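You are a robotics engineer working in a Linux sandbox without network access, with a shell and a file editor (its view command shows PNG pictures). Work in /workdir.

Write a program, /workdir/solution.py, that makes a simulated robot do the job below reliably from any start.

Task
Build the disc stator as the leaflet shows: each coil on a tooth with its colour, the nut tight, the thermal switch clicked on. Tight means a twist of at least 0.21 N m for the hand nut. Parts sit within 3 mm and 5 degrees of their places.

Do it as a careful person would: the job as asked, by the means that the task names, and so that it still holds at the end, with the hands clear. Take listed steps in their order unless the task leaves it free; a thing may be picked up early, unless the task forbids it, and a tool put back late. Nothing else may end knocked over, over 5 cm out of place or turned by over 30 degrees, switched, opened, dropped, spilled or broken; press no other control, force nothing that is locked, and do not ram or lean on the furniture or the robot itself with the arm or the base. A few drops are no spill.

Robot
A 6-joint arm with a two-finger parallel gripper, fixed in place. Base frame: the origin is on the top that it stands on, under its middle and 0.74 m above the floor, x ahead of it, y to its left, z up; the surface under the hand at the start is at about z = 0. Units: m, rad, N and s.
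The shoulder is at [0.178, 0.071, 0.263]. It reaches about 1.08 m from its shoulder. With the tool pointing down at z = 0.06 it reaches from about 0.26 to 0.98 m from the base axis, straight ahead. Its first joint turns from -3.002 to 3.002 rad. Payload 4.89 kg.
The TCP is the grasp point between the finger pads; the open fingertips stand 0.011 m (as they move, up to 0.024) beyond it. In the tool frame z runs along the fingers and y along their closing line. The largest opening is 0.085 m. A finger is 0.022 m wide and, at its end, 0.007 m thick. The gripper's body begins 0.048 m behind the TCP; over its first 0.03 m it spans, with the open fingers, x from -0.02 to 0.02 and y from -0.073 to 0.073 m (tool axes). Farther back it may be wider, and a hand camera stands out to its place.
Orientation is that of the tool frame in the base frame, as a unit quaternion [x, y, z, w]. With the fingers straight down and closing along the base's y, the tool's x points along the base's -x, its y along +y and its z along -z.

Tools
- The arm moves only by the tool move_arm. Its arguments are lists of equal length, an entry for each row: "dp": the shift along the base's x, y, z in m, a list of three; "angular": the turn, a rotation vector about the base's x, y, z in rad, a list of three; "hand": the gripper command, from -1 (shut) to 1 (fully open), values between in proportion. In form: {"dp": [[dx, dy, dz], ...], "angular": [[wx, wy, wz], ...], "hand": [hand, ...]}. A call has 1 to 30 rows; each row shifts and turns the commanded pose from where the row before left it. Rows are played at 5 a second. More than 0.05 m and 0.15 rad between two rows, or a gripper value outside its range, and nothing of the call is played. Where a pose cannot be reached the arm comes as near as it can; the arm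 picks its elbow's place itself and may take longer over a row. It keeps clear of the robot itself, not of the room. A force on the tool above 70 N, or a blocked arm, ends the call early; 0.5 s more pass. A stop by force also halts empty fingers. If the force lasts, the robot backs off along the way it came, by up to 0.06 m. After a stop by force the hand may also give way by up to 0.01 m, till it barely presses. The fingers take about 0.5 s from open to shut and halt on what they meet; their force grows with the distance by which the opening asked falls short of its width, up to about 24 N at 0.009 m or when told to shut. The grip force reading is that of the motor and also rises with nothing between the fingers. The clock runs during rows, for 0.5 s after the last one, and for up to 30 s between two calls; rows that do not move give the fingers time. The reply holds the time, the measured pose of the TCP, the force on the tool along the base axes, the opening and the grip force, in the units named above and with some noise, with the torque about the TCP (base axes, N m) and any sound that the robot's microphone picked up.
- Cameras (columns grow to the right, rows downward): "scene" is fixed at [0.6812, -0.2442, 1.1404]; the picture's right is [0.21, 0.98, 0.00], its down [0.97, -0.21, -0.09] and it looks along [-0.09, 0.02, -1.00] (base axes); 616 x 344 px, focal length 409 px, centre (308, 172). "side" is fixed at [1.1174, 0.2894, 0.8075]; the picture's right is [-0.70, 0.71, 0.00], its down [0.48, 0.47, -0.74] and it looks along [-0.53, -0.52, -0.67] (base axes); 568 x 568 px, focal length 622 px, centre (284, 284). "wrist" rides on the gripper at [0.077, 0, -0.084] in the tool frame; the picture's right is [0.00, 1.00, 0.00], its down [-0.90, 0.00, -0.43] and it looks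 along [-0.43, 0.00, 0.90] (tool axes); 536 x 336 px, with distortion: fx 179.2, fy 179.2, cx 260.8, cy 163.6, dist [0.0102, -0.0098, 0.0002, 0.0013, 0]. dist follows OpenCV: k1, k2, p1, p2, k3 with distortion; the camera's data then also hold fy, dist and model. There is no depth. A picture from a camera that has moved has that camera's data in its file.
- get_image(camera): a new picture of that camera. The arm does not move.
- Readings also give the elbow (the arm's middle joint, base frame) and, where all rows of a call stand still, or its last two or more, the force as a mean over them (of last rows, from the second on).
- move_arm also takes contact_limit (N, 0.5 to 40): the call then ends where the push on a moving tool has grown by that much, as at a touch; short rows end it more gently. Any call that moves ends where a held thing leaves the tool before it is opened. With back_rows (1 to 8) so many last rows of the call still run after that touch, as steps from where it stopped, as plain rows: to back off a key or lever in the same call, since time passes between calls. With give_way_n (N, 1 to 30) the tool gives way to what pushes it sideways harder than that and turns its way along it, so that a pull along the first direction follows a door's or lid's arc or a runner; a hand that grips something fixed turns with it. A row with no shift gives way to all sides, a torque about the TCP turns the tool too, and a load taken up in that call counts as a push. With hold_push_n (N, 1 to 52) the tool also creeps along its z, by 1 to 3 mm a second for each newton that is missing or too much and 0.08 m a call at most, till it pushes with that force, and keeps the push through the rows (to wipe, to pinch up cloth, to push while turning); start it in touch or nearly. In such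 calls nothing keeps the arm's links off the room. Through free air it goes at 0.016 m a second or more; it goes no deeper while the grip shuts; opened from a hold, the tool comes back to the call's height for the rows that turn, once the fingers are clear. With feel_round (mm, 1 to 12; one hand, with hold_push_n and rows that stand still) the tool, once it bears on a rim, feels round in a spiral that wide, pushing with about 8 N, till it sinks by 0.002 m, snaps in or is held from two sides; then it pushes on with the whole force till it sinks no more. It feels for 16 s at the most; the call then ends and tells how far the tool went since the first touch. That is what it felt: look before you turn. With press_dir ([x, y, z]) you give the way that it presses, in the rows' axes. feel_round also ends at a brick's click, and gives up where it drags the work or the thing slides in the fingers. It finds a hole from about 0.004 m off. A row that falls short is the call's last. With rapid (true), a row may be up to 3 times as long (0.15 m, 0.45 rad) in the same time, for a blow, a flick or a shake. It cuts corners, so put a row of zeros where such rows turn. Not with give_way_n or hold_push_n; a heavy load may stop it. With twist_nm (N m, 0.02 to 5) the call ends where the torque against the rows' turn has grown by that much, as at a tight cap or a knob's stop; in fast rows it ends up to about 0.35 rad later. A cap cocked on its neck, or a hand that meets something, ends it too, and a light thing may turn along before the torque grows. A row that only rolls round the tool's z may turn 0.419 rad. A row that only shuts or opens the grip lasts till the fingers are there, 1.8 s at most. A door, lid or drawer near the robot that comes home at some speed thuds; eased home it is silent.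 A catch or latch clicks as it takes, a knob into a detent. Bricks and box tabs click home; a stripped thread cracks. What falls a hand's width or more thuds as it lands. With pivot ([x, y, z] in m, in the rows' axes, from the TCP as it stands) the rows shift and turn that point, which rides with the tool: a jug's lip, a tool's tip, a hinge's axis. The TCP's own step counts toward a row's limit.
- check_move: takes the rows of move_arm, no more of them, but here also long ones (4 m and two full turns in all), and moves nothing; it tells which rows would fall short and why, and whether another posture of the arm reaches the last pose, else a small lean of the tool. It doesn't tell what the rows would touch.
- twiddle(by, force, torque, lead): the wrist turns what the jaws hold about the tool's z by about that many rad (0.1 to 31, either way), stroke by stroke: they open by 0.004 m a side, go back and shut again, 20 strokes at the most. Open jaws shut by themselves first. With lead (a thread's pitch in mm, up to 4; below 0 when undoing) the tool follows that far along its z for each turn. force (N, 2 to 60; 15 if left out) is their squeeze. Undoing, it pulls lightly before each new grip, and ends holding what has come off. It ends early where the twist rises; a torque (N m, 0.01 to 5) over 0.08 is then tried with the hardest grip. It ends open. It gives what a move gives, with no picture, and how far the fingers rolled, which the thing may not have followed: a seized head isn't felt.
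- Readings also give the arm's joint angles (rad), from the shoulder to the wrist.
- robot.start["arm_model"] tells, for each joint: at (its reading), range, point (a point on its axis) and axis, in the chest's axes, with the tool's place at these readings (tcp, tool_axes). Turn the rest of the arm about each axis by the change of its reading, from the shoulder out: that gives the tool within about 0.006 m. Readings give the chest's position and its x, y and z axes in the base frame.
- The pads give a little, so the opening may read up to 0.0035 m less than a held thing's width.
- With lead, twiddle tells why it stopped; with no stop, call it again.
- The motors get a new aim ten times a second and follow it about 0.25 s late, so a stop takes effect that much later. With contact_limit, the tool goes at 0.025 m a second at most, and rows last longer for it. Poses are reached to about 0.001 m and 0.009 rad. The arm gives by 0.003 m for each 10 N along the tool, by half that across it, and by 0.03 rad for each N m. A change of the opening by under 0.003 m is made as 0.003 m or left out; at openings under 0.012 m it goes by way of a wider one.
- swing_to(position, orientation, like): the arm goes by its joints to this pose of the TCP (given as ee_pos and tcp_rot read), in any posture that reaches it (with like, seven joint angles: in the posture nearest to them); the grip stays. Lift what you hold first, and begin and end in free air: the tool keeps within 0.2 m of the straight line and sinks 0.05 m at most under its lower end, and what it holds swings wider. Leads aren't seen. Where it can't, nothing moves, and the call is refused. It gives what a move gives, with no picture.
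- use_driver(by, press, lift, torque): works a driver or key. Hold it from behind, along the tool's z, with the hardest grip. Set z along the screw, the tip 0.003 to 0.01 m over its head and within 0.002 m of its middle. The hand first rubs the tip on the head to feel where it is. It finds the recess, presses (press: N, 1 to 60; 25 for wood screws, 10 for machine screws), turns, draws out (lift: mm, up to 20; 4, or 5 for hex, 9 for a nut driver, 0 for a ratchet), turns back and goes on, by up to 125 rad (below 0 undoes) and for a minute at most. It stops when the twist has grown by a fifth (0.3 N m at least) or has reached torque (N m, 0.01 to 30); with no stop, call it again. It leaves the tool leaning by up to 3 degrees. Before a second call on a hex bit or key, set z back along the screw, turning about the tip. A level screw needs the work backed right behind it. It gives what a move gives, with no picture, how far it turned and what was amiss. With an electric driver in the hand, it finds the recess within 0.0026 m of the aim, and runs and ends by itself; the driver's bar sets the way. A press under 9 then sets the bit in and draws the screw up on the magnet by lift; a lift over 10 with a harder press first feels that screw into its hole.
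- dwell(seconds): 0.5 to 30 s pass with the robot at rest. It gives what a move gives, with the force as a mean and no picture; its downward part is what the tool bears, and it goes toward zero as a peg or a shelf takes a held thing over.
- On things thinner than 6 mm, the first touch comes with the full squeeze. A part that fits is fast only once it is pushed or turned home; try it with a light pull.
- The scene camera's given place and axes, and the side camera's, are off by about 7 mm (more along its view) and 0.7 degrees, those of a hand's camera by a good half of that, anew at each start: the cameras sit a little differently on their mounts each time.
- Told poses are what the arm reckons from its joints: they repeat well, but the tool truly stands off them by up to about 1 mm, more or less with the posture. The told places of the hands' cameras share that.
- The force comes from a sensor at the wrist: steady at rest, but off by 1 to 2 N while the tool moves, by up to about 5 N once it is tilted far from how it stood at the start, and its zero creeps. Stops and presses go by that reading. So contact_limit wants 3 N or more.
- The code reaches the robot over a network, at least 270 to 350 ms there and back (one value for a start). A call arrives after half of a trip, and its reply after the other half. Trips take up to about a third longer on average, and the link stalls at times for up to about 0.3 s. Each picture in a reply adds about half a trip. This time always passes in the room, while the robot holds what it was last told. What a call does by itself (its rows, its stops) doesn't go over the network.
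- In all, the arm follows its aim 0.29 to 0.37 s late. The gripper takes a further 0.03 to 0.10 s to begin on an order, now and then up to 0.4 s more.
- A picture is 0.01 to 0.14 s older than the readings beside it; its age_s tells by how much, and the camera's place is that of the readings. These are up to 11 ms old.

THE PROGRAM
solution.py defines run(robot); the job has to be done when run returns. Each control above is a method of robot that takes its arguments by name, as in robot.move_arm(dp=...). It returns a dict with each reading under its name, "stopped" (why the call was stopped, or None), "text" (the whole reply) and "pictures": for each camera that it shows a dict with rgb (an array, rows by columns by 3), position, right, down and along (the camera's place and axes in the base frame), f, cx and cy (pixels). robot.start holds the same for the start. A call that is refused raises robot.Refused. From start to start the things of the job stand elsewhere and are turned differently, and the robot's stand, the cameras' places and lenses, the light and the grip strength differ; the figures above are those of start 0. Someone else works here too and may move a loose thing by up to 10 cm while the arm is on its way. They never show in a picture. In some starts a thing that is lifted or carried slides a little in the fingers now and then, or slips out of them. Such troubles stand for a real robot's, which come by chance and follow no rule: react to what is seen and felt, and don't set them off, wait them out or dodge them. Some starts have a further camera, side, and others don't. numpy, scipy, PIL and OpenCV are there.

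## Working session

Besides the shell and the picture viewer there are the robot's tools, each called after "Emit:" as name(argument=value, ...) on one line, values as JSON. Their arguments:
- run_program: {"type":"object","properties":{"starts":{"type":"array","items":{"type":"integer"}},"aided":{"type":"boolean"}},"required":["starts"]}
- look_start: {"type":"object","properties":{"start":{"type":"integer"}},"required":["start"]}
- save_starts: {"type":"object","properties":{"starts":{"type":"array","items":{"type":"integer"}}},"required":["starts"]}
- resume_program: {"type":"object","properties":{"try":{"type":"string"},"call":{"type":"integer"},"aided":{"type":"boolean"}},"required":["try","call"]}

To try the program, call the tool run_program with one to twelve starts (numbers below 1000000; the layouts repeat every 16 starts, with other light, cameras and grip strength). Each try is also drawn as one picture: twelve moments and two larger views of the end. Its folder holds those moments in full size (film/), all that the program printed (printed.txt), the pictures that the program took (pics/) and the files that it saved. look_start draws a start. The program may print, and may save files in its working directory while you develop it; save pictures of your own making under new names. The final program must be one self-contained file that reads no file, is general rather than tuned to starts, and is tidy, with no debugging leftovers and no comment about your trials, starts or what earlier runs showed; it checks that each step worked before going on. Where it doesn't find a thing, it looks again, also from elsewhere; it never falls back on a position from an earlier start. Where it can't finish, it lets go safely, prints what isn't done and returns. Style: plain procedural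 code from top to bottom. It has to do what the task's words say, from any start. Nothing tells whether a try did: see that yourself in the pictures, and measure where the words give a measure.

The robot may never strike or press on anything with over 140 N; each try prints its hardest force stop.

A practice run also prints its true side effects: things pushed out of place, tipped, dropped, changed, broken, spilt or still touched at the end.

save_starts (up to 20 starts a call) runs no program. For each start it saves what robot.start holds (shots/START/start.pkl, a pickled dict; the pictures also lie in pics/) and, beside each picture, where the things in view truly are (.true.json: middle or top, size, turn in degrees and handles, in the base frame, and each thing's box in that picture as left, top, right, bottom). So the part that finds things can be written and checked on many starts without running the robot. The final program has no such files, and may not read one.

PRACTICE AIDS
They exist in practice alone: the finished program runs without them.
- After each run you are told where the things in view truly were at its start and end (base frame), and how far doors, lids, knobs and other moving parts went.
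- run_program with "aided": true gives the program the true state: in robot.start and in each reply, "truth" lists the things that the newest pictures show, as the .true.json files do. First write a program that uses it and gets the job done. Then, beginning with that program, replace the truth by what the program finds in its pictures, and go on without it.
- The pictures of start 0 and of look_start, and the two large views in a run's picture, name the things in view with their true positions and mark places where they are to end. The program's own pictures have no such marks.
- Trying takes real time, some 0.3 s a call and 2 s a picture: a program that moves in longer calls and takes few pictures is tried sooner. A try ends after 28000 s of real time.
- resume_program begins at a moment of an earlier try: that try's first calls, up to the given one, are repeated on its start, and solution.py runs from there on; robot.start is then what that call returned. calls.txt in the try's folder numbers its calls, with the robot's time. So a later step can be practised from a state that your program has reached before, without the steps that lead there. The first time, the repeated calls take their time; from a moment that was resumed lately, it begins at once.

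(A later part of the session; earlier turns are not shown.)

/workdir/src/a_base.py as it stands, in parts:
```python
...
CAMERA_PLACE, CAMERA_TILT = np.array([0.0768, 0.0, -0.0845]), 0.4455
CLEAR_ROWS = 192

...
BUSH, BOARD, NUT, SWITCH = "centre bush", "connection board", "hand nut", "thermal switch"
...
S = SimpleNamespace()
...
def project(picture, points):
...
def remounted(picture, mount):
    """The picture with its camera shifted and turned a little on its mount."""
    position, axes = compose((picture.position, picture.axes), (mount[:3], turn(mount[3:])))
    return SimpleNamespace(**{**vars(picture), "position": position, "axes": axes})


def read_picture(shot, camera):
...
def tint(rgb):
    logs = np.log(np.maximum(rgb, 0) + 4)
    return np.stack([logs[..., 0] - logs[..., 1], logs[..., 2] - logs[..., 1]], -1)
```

Emit:
run_program(starts=[17,19,21,22,23,26,29,30], aided=true)

```text
start 17: the program ran to its end; ended at 98 s after 62 calls; force stops 0; side effects: none; picture: runs/013_start17/film.png
truly, at the start (base frame, m): red coil middle [0.356, -0.377, 0.012], turned -86.0 degrees; yellow coil middle [0.679, -0.384, 0.012], turned -119.0 degrees; blue coil middle [0.844, -0.336, 0.012], turned 136.0 degrees; red coil middle [0.708, -0.247, 0.012], turned -162.0 degrees; yellow coil middle [0.758, -0.086, 0.012], turned -92.0 degrees; blue coil middle [0.464, -0.043, 0.012], turned 111.0 degrees; red coil middle [0.966, -0.168, 0.012], turned 43.0 degrees; yellow coil middle [0.237, -0.345, 0.012], turned 141.0 degrees; blue coil middle [0.274, -0.223, 0.012], turned 145.0 degrees; centre bush middle [0.762, -0.33, 0.012], turned -105.0 degrees; connection board middle [0.347, -0.114, 0.009], turned -110.0 degrees; hand nut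 middle [0.158, -0.255, 0.008], turned 4.0 degrees; thermal switch middle [0.831, -0.238, 0.008], turned 147.0 degrees
truly, at the end (base frame, m): red coil middle [0.356, -0.377, 0.012], turned -86.0 degrees; yellow coil middle [0.679, -0.384, 0.012], turned -119.0 degrees; blue coil middle [0.844, -0.336, 0.012], turned 136.0 degrees; red coil middle [0.708, -0.247, 0.012], turned -162.0 degrees; yellow coil middle [0.758, -0.086, 0.012], turned -92.0 degrees; blue coil middle [0.464, -0.043, 0.012], turned 111.0 degrees; red coil middle [0.966, -0.168, 0.012], turned 43.0 degrees; yellow coil middle [0.237, -0.345, 0.012], turned 141.0 degrees; blue coil middle [0.274, -0.223, 0.012], turned 145.0 degrees; centre bush middle [0.762, -0.33, 0.012], turned -105.0 degrees; connection board middle [0.347, -0.114, 0.009], turned -110.0 degrees; hand nut middle [0.158, -0.255, 0.008], turned 4.0 degrees; thermal switch middle [0.831, -0.238, 0.008], turned 147.0 degrees
[ 0.5199 -0.2347  0.    ] 90.4196236006514 [-0.0004 -0.0037 -0.0039 -0.0081  0.0067  0.0031] [ 0.0348 -0.1243] ['b', 'r', 'y', 'b', 'r', 'y', 'b', 'r', 'y'] 20.272818565368652 33.3
0.12 0 [0.5186, -0.1248, 0.2648] [-0.552, 0.021, 0.0, 2.03, 2.051, 1.573, -2.126]
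0.12 0.3 [0.2704, -0.0964, 0.2588] [-0.778, -0.585, 0.0, 2.452, 1.773, 1.799, -1.164]
-0.1 0.3 [0.2104, -0.3323, 0.2637] [-1.518, -0.272, 0.0, 2.281, 2.005, 1.576, -1.121]
-0.14 0 [0.5108, -0.3747, 0.265] [-0.925, 0.274, 0.0, 1.731, 2.005, 1.569, -0.923]
-0.1 -0.3 [0.8103, -0.3369, 0.2649] [-0.586, 0.859, 0.0, 0.796, 1.651, 1.571, -0.986]
0.12 -0.3 [0.812, -0.12, 0.2654] [-0.335, 0.681, 0.0, 1.11, 1.789, 1.571, -1.119]
97.4

start 19: the program ran to its end; ended at 103 s after 72 calls; force stops 0; side effects: none; picture: runs/013_start19/film.png
truly, at the start (base frame, m): red coil middle [0.629, -0.41, 0.012], turned 104.0 degrees; yellow coil middle [0.842, -0.3, 0.012], turned 98.0 degrees; blue coil middle [0.717, -0.338, 0.012], turned 29.0 degrees; red coil middle [0.92, -0.431, 0.012], turned -147.0 degrees; yellow coil middle [0.735, -0.023, 0.012], turned 87.0 degrees; blue coil middle [0.168, -0.442, 0.012], turned 41.0 degrees; red coil middle [0.723, -0.158, 0.012], turned 50.0 degrees; yellow coil middle [0.327, -0.253, 0.012], turned -92.0 degrees; blue coil middle [0.342, -0.147, 0.012], turned -146.0 degrees; centre bush middle [0.989, -0.294, 0.012], turned 74.0 degrees; connection board middle [0.318, -0.394, 0.009], turned -169.0 degrees; hand nut middle [0.447, -0.427, 0.008], turned -129.0 degrees; thermal switch middle [0.723, -0.268, 0.008], turned 160.0 degrees; leaflet middle [0.585, -0.575, 0.133], turned 176.0 degrees; scrap tray middle [0.025, -0.335, 0.015], turned -180.0 degrees
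truly, at the end (base frame, m): red coil middle [0.629, -0.41, 0.012], turned 104.0 degrees; yellow coil middle [0.842, -0.3, 0.012], turned 98.0 degrees; blue coil middle [0.717, -0.338, 0.012], turned 29.0 degrees; red coil middle [0.92, -0.431, 0.012], turned -147.0 degrees; yellow coil middle [0.735, -0.023, 0.012], turned 87.0 degrees; blue coil middle [0.168, -0.442, 0.012], turned 41.0 degrees; red coil middle [0.723, -0.158, 0.012], turned 50.0 degrees; yellow coil middle [0.327, -0.253, 0.012], turned -92.0 degrees; blue coil middle [0.342, -0.147, 0.012], turned -146.0 degrees; centre bush middle [0.989, -0.294, 0.012], turned 74.0 degrees; connection board middle [0.318, -0.394, 0.009], turned -169.0 degrees; hand nut middle [0.447, -0.427, 0.008], turned -129.0 degrees; thermal switch middle [0.723, -0.268, 0.008], turned 160.0 degrees; leaflet middle [0.585, -0.575, 0.133], turned 176.0 degrees
[ 0.5198 -0.2854  0.    ] 90.22346625828659 [-0.0034 -0.0002  0.0016  0.0026  0.0039 -0.0043] [ 0.0476 -0.1652] ['b', 'r', 'y', 'b', 'r', 'y', 'b', 'r', 'y'] 17.723841190338135 33.5
0.12 0 [0.5195, -0.1758, 0.2646] [-0.639, 0.061, 0.0, 1.988, 2.047, 1.574, -2.211]
0.12 0.3 [0.2154, -0.1762, 0.2637] [-1.454, -0.761, 0.0, 2.499, 1.737, 1.571, -2.634]
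-0.1 0.3 [0.2158, -0.3974, 0.2656] [-1.517, -0.103, 0.0, 2.145, 2.04, 1.571, -2.697]
-0.14 0 [0.5206, -0.4359, 0.2647] [-0.972, 0.379, 0.0, 1.587, 1.969, 1.566, -2.543]
-0.1 -0.3 [0.8162, -0.394, 0.2649] [-0.637, 0.974, 0.0, 0.583, 1.552, 1.576, -1.815]
0.12 -0.3 [0.8189, -0.1752, 0.2653] [-0.4, 0.726, 0.0, 1.033, 1.759, 1.571, -1.969]
102.0

start 21: the program ran to its end; ended at 87 s after 59 calls; force stops 0; side effects: none; picture: runs/013_start21/film.png
truly, at the start (base frame, m): red coil middle [0.353, -0.439, 0.012], turned 61.0 degrees; yellow coil middle [0.433, -0.132, 0.012], turned 109.0 degrees; blue coil middle [0.726, -0.318, 0.012], turned 30.0 degrees; red coil middle [0.7, -0.208, 0.012], turned 56.0 degrees; yellow coil middle [0.618, -0.259, 0.012], turned 68.0 degrees; blue coil middle [0.358, -0.123, 0.012], turned -95.0 degrees; red coil middle [0.596, -0.401, 0.012], turned 137.0 degrees; yellow coil middle [0.196, -0.118, 0.012], turned 20.0 degrees; blue coil middle [0.104, -0.293, 0.012], turned 67.0 degrees; centre bush middle [0.428, -0.441, 0.012], turned 158.0 degrees; connection board middle [0.233, -0.3, 0.009], turned 170.0 degrees; hand nut middle [0.149, -0.518, 0.008], turned 109.0 degrees; thermal switch middle [0.855, -0.401, 0.008], turned -175.0 degrees
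truly, at the end (base frame, m): red coil middle [0.353, -0.439, 0.012], turned 61.0 degrees; yellow coil middle [0.433, -0.132, 0.012], turned 109.0 degrees; blue coil middle [0.726, -0.318, 0.012], turned 30.0 degrees; red coil middle [0.7, -0.208, 0.012], turned 56.0 degrees; yellow coil middle [0.618, -0.259, 0.012], turned 68.0 degrees; blue coil middle [0.358, -0.123, 0.012], turned -95.0 degrees; red coil middle [0.596, -0.401, 0.012], turned 137.0 degrees; yellow coil middle [0.196, -0.118, 0.012], turned 20.0 degrees; blue coil middle [0.104, -0.293, 0.012], turned 67.0 degrees; centre bush middle [0.428, -0.441, 0.012], turned 158.0 degrees; connection board middle [0.233, -0.3, 0.009], turned 170.0 degrees; hand nut middle [0.149, -0.518, 0.008], turned 109.0 degrees; thermal switch middle [0.855, -0.401, 0.008], turned -175.0 degrees; leaflet middle [0.485, -0.591, 0.133], turned -179.0 degrees
[ 0.4198 -0.2858  0.    ] 90.46297833481029 [-0.0001  0.0043  0.0066 -0.0112  0.0069 -0.0017] [ 0.0306 -0.1074] ['b', 'r', 'y', 'b', 'r', 'y', 'b', 'r', 'y'] 18.306503534317017 34.0
0.12 0 [0.4145, -0.1761, 0.2651] [-0.803, -0.183, 0.0, 2.213, 2.025, 1.574, -1.981]
0.12 0.3 [0.1695, -0.1893, 0.2591] [-1.429, -0.613, 0.0, 2.454, 1.714, 1.787, -1.023]
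-0.1 0.3 [0.1723, -0.4098, 0.2586] [-1.494, -0.003, 0.0, 2.063, 1.944, 1.794, -1.087]
-0.14 0 [0.4101, -0.4255, 0.2653] [-1.131, 0.197, 0.0, 1.827, 2.019, 1.566, -1.129]
-0.1 -0.3 [0.7111, -0.3871, 0.2645] [-0.716, 0.668, 0.0, 1.136, 1.806, 1.567, -1.107]
0.12 -0.3 [0.7108, -0.171, 0.2646] [-0.457, 0.466, 0.0, 1.461, 1.932, 1.573, -1.243]
86.3

start 22: the program ran to its end; ended at 86 s after 62 calls; force stops 0; side effects: none; picture: runs/013_start22/film.png
truly, at the start (base frame, m): red coil middle [0.523, -0.36, 0.012], turned -86.0 degrees; yellow coil middle [0.953, -0.229, 0.012], turned -13.0 degrees; blue coil middle [0.681, -0.173, 0.012], turned -2.0 degrees; red coil middle [0.794, -0.304, 0.012], turned -135.0 degrees; yellow coil middle [0.653, -0.237, 0.012], turned 88.0 degrees; blue coil middle [0.293, -0.101, 0.012], turned 49.0 degrees; red coil middle [0.803, -0.112, 0.012], turned -11.0 degrees; yellow coil middle [0.513, -0.033, 0.012], turned -107.0 degrees; blue coil middle [0.447, -0.383, 0.012], turned -123.0 degrees; centre bush middle [0.771, -0.405, 0.012], turned -164.0 degrees; connection board middle [0.207, -0.402, 0.009], turned 18.0 degrees; hand nut middle [0.166, -0.134, 0.008], turned 176.0 degrees; thermal switch middle [0.656, -0.414, 0.008], turned 130.0 degrees
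truly, at the end (base frame, m): red coil middle [0.523, -0.36, 0.012], turned -86.0 degrees; yellow coil middle [0.953, -0.229, 0.012], turned -13.0 degrees; blue coil middle [0.681, -0.173, 0.012], turned -2.0 degrees; red coil middle [0.794, -0.304, 0.012], turned -135.0 degrees; yellow coil middle [0.653, -0.237, 0.012], turned 88.0 degrees; blue coil middle [0.293, -0.101, 0.012], turned 49.0 degrees; red coil middle [0.803, -0.112, 0.012], turned -11.0 degrees; yellow coil middle [0.513, -0.033, 0.012], turned -107.0 degrees; blue coil middle [0.447, -0.383, 0.012], turned -123.0 degrees; centre bush middle [0.771, -0.405, 0.012], turned -164.0 degrees; connection board middle [0.207, -0.402, 0.009], turned 18.0 degrees; hand nut middle [0.166, -0.134, 0.008], turned 176.0 degrees; thermal switch middle [0.656, -0.414, 0.008], turned 130.0 degrees; leaflet middle [0.505, -0.552, 0.133], turned 177.0 degrees
[ 0.4701 -0.2347  0.    ] 90.01614201915231 [ 0.0016  0.0043 -0.0022  0.003   0.0018  0.0006] [ 0.0617 -0.102 ] ['b', 'r', 'y', 'b', 'r', 'y', 'b', 'r', 'y'] 20.111417293548584 31.9
0.12 0 [0.4695, -0.1256, 0.265] [-0.614, -0.101, 0.0, 2.147, 2.049, 1.573, -2.183]
0.12 0.3 [0.2253, -0.1142, 0.2587] [-1.031, -0.682, 0.0, 2.477, 1.665, 1.782, -1.016]
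-0.1 0.3 [0.2209, -0.3565, 0.2586] [-1.363, -0.075, 0.0, 2.121, 1.902, 1.778, -0.958]
-0.14 0 [0.4602, -0.3744, 0.2653] [-1.0, 0.188, 0.0, 1.84, 2.026, 1.569, -1.004]
-0.1 -0.3 [0.7595, -0.3383, 0.2652] [-0.625, 0.723, 0.0, 1.038, 1.758, 1.569, -1.014]
0.12 -0.3 [0.7626, -0.1222, 0.2642] [-0.36, 0.56, 0.0, 1.314, 1.876, 1.576, -1.145]
85.6

start 23: the program ran to its end; ended at 86 s after 67 calls; force stops 0; side effects: none; picture: runs/013_start23/film.png
truly, at the start (base frame, m): red coil middle [0.253, -0.217, 0.012], turned 159.0 degrees; yellow coil middle [0.413, -0.644, 0.012], turned 147.0 degrees; blue coil middle [0.262, -0.697, 0.012], turned 114.0 degrees; red coil middle [0.568, -0.677, 0.012], turned 180.0 degrees; yellow coil middle [0.407, -0.525, 0.012], turned -38.0 degrees; blue coil middle [0.281, -0.361, 0.012], turned -134.0 degrees; red coil middle [0.47, -0.819, 0.012], turned -159.0 degrees; yellow coil middle [-0.195, -0.375, 0.012], turned 89.0 degrees; blue coil middle [0.092, -0.61, 0.012], turned 2.0 degrees; centre bush middle [0.351, -0.419, 0.012], turned 35.0 degrees; connection board middle [-0.042, -0.442, 0.009], turned -131.0 degrees; hand nut middle [-0.006, -0.255, 0.008], turned -130.0 degrees; thermal switch middle [0.323, -0.589, 0.008], turned -143.0 degrees; leaflet middle [-0.006, -0.724, 0.133], turned 135.0 degrees
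truly, at the end (base frame, m): red coil middle [0.253, -0.217, 0.012], turned 159.0 degrees; yellow coil middle [0.413, -0.644, 0.012], turned 147.0 degrees; blue coil middle [0.262, -0.697, 0.012], turned 114.0 degrees; red coil middle [0.568, -0.677, 0.012], turned 180.0 degrees; yellow coil middle [0.407, -0.525, 0.012], turned -38.0 degrees; blue coil middle [0.281, -0.361, 0.012], turned -134.0 degrees; red coil middle [0.47, -0.819, 0.012], turned -159.0 degrees; yellow coil middle [-0.195, -0.375, 0.012], turned 89.0 degrees; blue coil middle [0.092, -0.61, 0.012], turned 2.0 degrees; centre bush middle [0.351, -0.419, 0.012], turned 35.0 degrees; connection board middle [-0.042, -0.442, 0.009], turned -131.0 degrees; hand nut middle [-0.006, -0.255, 0.008], turned -130.0 degrees; thermal switch middle [0.323, -0.589, 0.008], turned -143.0 degrees; leaflet middle [-0.006, -0.724, 0.133], turned 135.0 degrees
[ 0.1661 -0.499   0.    ] 45.295151589818005 [-0.0014 -0.0029  0.0011 -0.0048 -0.0057 -0.0035] [ 0.0657 -0.1554] ['b', 'r', 'y', 'b', 'r', 'y', 'b', 'r', 'y'] 18.288207054138184 34.8
0.12 0 [0.243, -0.4212, 0.2644] [-1.456, -0.017, 0.0, 2.07, 2.051, 1.574, -2.243]
0.12 0.3 [0.155, -0.203, 0.2372] [-1.239, -0.457, 0.0, 2.498, 1.866, 2.044, -1.199]
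-0.1 0.3 [-0.0345, -0.442, 0.2363] [-1.852, 0.185, 0.0, 1.941, 1.862, 2.007, -1.005]
-0.14 0 [0.0606, -0.5901, 0.265] [-1.798, 0.283, 0.0, 1.719, 2.002, 1.573, -1.019]
-0.1 -0.3 [0.2989, -0.7773, 0.2654] [-1.438, 0.826, 0.0, 0.857, 1.684, 1.571, -1.04]
0.12 -0.3 [0.453, -0.6246, 0.2647] [-1.192, 0.62, 0.0, 1.215, 1.838, 1.571, -1.199]
85.2

start 26: the program ran to its end; ended at 84 s after 62 calls; force stops 0; side effects: none; picture: runs/013_start26/film.png
truly, at the start (base frame, m): red coil middle [0.482, -0.436, 0.012], turned 172.0 degrees; yellow coil middle [0.748, -0.139, 0.012], turned 89.0 degrees; blue coil middle [0.949, -0.39, 0.012], turned 142.0 degrees; red coil middle [0.93, -0.062, 0.012], turned -161.0 degrees; yellow coil middle [0.934, -0.213, 0.012], turned -122.0 degrees; blue coil middle [0.492, -0.147, 0.012], turned 13.0 degrees; red coil middle [0.567, -0.454, 0.012], turned 32.0 degrees; yellow coil middle [0.593, -0.116, 0.012], turned 1.0 degrees; blue coil middle [0.295, -0.271, 0.012], turned -121.0 degrees; centre bush middle [0.775, -0.29, 0.012], turned -116.0 degrees; connection board middle [0.254, -0.492, 0.009], turned 15.0 degrees; hand nut middle [0.301, -0.168, 0.008], turned 115.0 degrees; thermal switch middle [0.735, -0.052, 0.008], turned -177.0 degrees
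truly, at the end (base frame, m): red coil middle [0.482, -0.436, 0.012], turned 172.0 degrees; yellow coil middle [0.748, -0.139, 0.012], turned 89.0 degrees; blue coil middle [0.949, -0.39, 0.012], turned 142.0 degrees; red coil middle [0.93, -0.062, 0.012], turned -161.0 degrees; yellow coil middle [0.934, -0.213, 0.012], turned -122.0 degrees; blue coil middle [0.492, -0.147, 0.012], turned 13.0 degrees; red coil middle [0.567, -0.454, 0.012], turned 32.0 degrees; yellow coil middle [0.593, -0.116, 0.012], turned 1.0 degrees; blue coil middle [0.295, -0.271, 0.012], turned -121.0 degrees; centre bush middle [0.775, -0.29, 0.012], turned -116.0 degrees; connection board middle [0.254, -0.492, 0.009], turned 15.0 degrees; hand nut middle [0.301, -0.168, 0.008], turned 115.0 degrees; thermal switch middle [0.735, -0.052, 0.008], turned -177.0 degrees
[ 0.5702 -0.2852  0.    ] 90.05068953031358 [-0.0035  0.0013 -0.0088 -0.0039  0.0045  0.0018] [ 0.062  -0.1648] ['b', 'r', 'y', 'b', 'r', 'y', 'b', 'r', 'y'] 19.832377910614014 30.7
0.12 0 [0.5702, -0.1756, 0.2651] [-0.581, 0.171, 0.0, 1.859, 2.028, 1.574, -2.154]
0.12 0.3 [0.263, -0.1731, 0.2647] [-1.236, -0.623, 0.0, 2.456, 1.831, 1.569, -2.021]
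-0.1 0.3 [0.2618, -0.3933, 0.2644] [-1.405, -0.061, 0.0, 2.11, 2.046, 1.569, -2.192]
-0.14 0 [0.5669, -0.4348, 0.2645] [-0.911, 0.454, 0.0, 1.48, 1.939, 1.573, -2.087]
-0.1 -0.3 [0.87, -0.3294, 0.2587] [-0.48, 0.976, 0.0, 0.646, 1.74, 1.792, -2.061]
0.12 -0.3 [0.8701, -0.1759, 0.2652] [-0.375, 0.881, 0.0, 0.756, 1.635, 1.574, -1.943]
83.2

start 29: the program ran to its end; ended at 96 s after 87 calls; force stops 0; side effects: none; picture: runs/013_start29/film.png
truly, at the start (base frame, m): red coil middle [0.124, -0.308, 0.012], turned 60.0 degrees; yellow coil middle [0.422, -0.719, 0.012], turned -26.0 degrees; blue coil middle [0.389, -0.85, 0.012], turned 157.0 degrees; red coil middle [0.336, -0.553, 0.012], turned 146.0 degrees; yellow coil middle [0.281, -0.648, 0.012], turned 26.0 degrees; blue coil middle [0.297, -0.388, 0.012], turned 155.0 degrees; red coil middle [0.228, -0.89, 0.012], turned -51.0 degrees; yellow coil middle [0.03, -0.422, 0.012], turned -35.0 degrees; blue coil middle [-0.114, -0.332, 0.012], turned 153.0 degrees; centre bush middle [0.263, -0.818, 0.012], turned -115.0 degrees; connection board middle [-0.111, -0.509, 0.009], turned 144.0 degrees; hand nut middle [-0.201, -0.397, 0.008], turned -165.0 degrees; thermal switch middle [0.089, -0.71, 0.008], turned -31.0 degrees
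truly, at the end (base frame, m): red coil middle [0.124, -0.308, 0.012], turned 60.0 degrees; yellow coil middle [0.422, -0.719, 0.012], turned -26.0 degrees; blue coil middle [0.389, -0.85, 0.012], turned 157.0 degrees; red coil middle [0.336, -0.553, 0.012], turned 146.0 degrees; yellow coil middle [0.281, -0.648, 0.012], turned 26.0 degrees; blue coil middle [0.297, -0.388, 0.012], turned 155.0 degrees; red coil middle [0.228, -0.89, 0.012], turned -51.0 degrees; yellow coil middle [0.03, -0.422, 0.012], turned -35.0 degrees; blue coil middle [-0.114, -0.332, 0.012], turned 153.0 degrees; centre bush middle [0.263, -0.818, 0.012], turned -115.0 degrees; connection board middle [-0.111, -0.509, 0.009], turned 144.0 degrees; hand nut middle [-0.201, -0.397, 0.008], turned -165.0 degrees; thermal switch middle [0.089, -0.71, 0.008], turned -31.0 degrees; leaflet middle [-0.118, -0.738, 0.133], turned 136.0 degrees
[ 0.1307 -0.5343  0.    ] 45.03245997989714 [-0.0063 -0.0017 -0.0103 -0.0054  0.001  -0.0016] [ 0.0891 -0.1761] ['b', 'r', 'y', 'b', 'r', 'y', 'b', 'r', 'y'] 18.618998527526855 34.0
0.12 0 [0.2055, -0.4531, 0.2643] [-1.546, 0.024, 0.0, 2.026, 2.046, 1.569, -1.943]
0.12 0.3 [0.1207, -0.2381, 0.2377] [-1.401, -0.435, 0.0, 2.512, 1.99, 2.063, -1.377]
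-0.1 0.3 [-0.0694, -0.4755, 0.2371] [-1.897, 0.258, 0.0, 1.85, 1.874, 2.014, -1.063]
-0.14 0 [0.0254, -0.6265, 0.2653] [-1.841, 0.367, 0.0, 1.602, 1.965, 1.571, -1.052]
-0.1 -0.3 [0.2625, -0.8125, 0.2642] [-1.487, 0.908, 0.0, 0.71, 1.62, 1.574, -1.094]
0.12 -0.3 [0.4169, -0.6609, 0.2659] [-1.255, 0.653, 0.0, 1.157, 1.81, 1.573, -1.253]
95.4

start 30: the program ran to its end; ended at 95 s after 60 calls; force stops 0; side effects: none; picture: runs/013_start30/film.png
truly, at the start (base frame, m): red coil middle [0.335, -0.165, 0.012], turned 24.0 degrees; yellow coil middle [0.838, -0.048, 0.012], turned -174.0 degrees; blue coil middle [1.005, -0.193, 0.012], turned 48.0 degrees; red coil middle [0.859, -0.376, 0.012], turned -172.0 degrees; yellow coil middle [1.029, -0.272, 0.012], turned -90.0 degrees; blue coil middle [0.32, -0.392, 0.012], turned -89.0 degrees; red coil middle [0.871, -0.254, 0.012], turned -143.0 degrees; yellow coil middle [0.595, -0.045, 0.012], turned 13.0 degrees; blue coil middle [0.357, -0.266, 0.012], turned 123.0 degrees; centre bush middle [0.909, -0.106, 0.012], turned 88.0 degrees; connection board middle [0.501, -0.267, 0.009], turned 137.0 degrees; hand nut middle [0.543, -0.382, 0.008], turned 19.0 degrees; thermal switch middle [0.911, -0.176, 0.008], turned 94.0 degrees
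truly, at the end (base frame, m): red coil middle [0.335, -0.165, 0.012], turned 24.0 degrees; yellow coil middle [0.838, -0.048, 0.012], turned -174.0 degrees; blue coil middle [1.005, -0.193, 0.012], turned 48.0 degrees; red coil middle [0.859, -0.376, 0.012], turned -172.0 degrees; yellow coil middle [1.029, -0.272, 0.012], turned -90.0 degrees; blue coil middle [0.32, -0.392, 0.012], turned -89.0 degrees; red coil middle [0.871, -0.254, 0.012], turned -143.0 degrees; yellow coil middle [0.595, -0.045, 0.012], turned 13.0 degrees; blue coil middle [0.357, -0.266, 0.012], turned 123.0 degrees; centre bush middle [0.909, -0.106, 0.012], turned 88.0 degrees; connection board middle [0.501, -0.267, 0.009], turned 137.0 degrees; hand nut middle [0.543, -0.382, 0.008], turned 19.0 degrees; thermal switch middle [0.911, -0.176, 0.008], turned 94.0 degrees; leaflet middle [0.694, -0.541, 0.133], turned 177.0 degrees
[ 0.6701 -0.2349  0.    ] 90.44191289800844 [-0.0028  0.0002 -0.0013 -0.0013 -0.001  -0.0024] [ 0.0629 -0.1549] ['b', 'r', 'y', 'b', 'r', 'y', 'b', 'r', 'y'] 19.685957670211792 33.3
0.12 0 [0.6686, -0.1252, 0.2648] [-0.419, 0.353, 0.0, 1.627, 1.981, 1.576, -1.991]
0.12 0.3 [0.365, -0.1277, 0.2641] [-0.815, -0.382, 0.0, 2.347, 1.96, 1.569, -1.991]
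-0.1 0.3 [0.3633, -0.3455, 0.265] [-1.145, -0.017, 0.0, 2.066, 2.047, 1.573, -1.929]
-0.14 0 [0.6676, -0.3839, 0.2654] [-0.752, 0.571, 0.0, 1.297, 1.873, 1.569, -1.93]
-0.1 -0.3 [0.8951, -0.3328, 0.2543] [-0.565, 0.949, 0.0, 0.731, 1.894, 1.438, -0.553]
0.12 -0.3 [0.8988, -0.1412, 0.253] [-0.375, 0.813, 0.0, 0.976, 1.967, 1.396, -0.749]
93.9
```

```bash
cd /workdir/dev; cat > L.py <<'EOF'
import sys,pickle,time,glob; sys.path.insert(0,'../src')
def build(*names):
    src=''.join(open(f'/workdir/src/{n}.py').read() for n in names); g={'__name__':'sol'}; exec(compile(src,'sol','exec'),g); return g
G=build(*[f.split('/')[-1][:-3] for f in sorted(glob.glob('/workdir/src/[a-h]_*.py'))]); globals().update({k:v for k,v in G.items() if k!='__name__'})
np.set_printoptions(precision=3,suppress=True,linewidth=160)
RUNS=sorted(glob.glob('/workdir/runs/01[23]_*'))
def load(run):
    d=pickle.load(open(run+'/log.pkl','rb')); S.stator,S.mount,S.table_tint=d['stator'],d['mount'],d['tint']; S.loose=[]; S.held=None; out=[]; T={}
    for tag,r in d['log']:
        for t in r.get('truth',[]): T[t['name'],tuple(t['centre'])]=t
        if 'wrist' in r['pictures']: out.append((tag,remounted(read_picture(r['pictures']['wrist'],'wrist'),S.mount)))
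    return out,list(T.values())
def show(ims,cols,name='m',gain=1.0):
    ims=[np.clip(np.asarray(i,float)*gain,0,255).astype(np.uint8) for i in ims]; ims=[i if i.ndim==3 else np.dstack([i]*3) for i in ims]
    while len(ims)%cols: ims.append(ims[0]*0)
    cv2.imwrite(f'/workdir/tmp/{name}.png',np.vstack([np.hstack(ims[k:k+cols]) for k in range(0,len(ims),cols)])[:,:,::-1])
EOF
python3 - <<'EOF'
from L import *
ims=[]
for run in RUNS[1:9:2]:
    P,T=load(run); ims+=[p.rgb[:215] for t,p in P if t=='survey'][1:5]
show(ims,3,gain=1.2)
EOF
```

```text
(no output)
```

View /workdir/tmp/m.png

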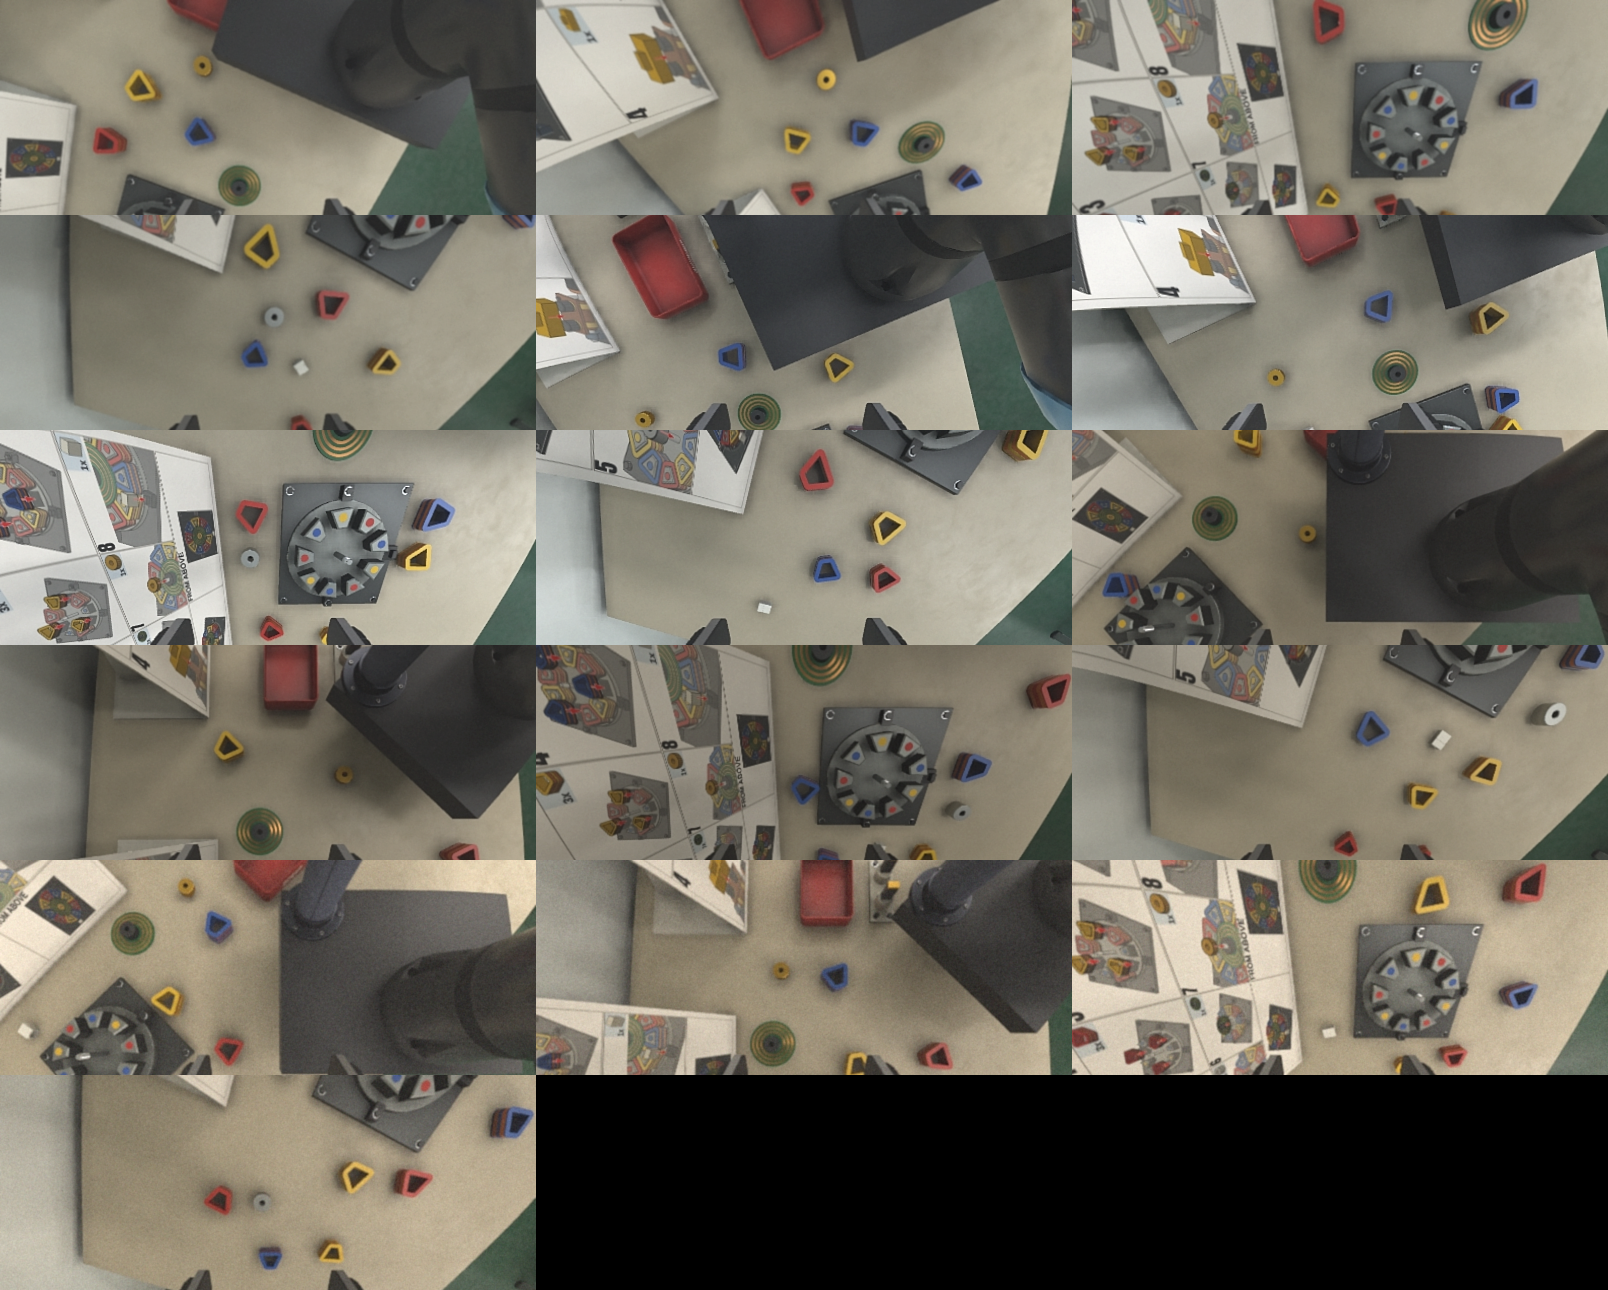

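```bash
cd /workdir/dev; sed -i 's/^CLEAR_ROWS = 192/CLEAR_ROWS = 187/' ../src/a_base.py; python3 - <<'EOF'
from L import *
rows={k:[] for k in (SWITCH,BUSH,NUT,BOARD)}; extra=[]
for run in RUNS:
    P,T=load(run)
    for k in rows:
        t=[t for t in T if t['name']==k][0]; X=np.array(t['centre'])
        p=min([p for tag,p in P if tag=='close'],key=lambda p:np.linalg.norm(project(p,X)-[261,127])+1000*abs(np.linalg.norm(p.position-X)-0.17))
        h=30 if k!=BOARD else 54
        u=project(p,X); im=cv2.getRectSubPix(p.rgb,(2*h,2*h),(float(u[0]),float(u[1]))); im=im*150/np.median(p.rgb[:180,:,1])
        rows[k].append(cv2.resize(im,(190,190),interpolation=cv2.INTER_CUBIC))
        if k in (SWITCH,BUSH):
            v=tint(im)-S.table_tint; extra.append(np.dstack([cv2.resize((v[...,1]-v[...,0])*600+80,(190,190))]*3))
show(sum(rows.values(),[])+extra[0::2]+extra[1::2],9)
EOF
```

```text
(no output)
```

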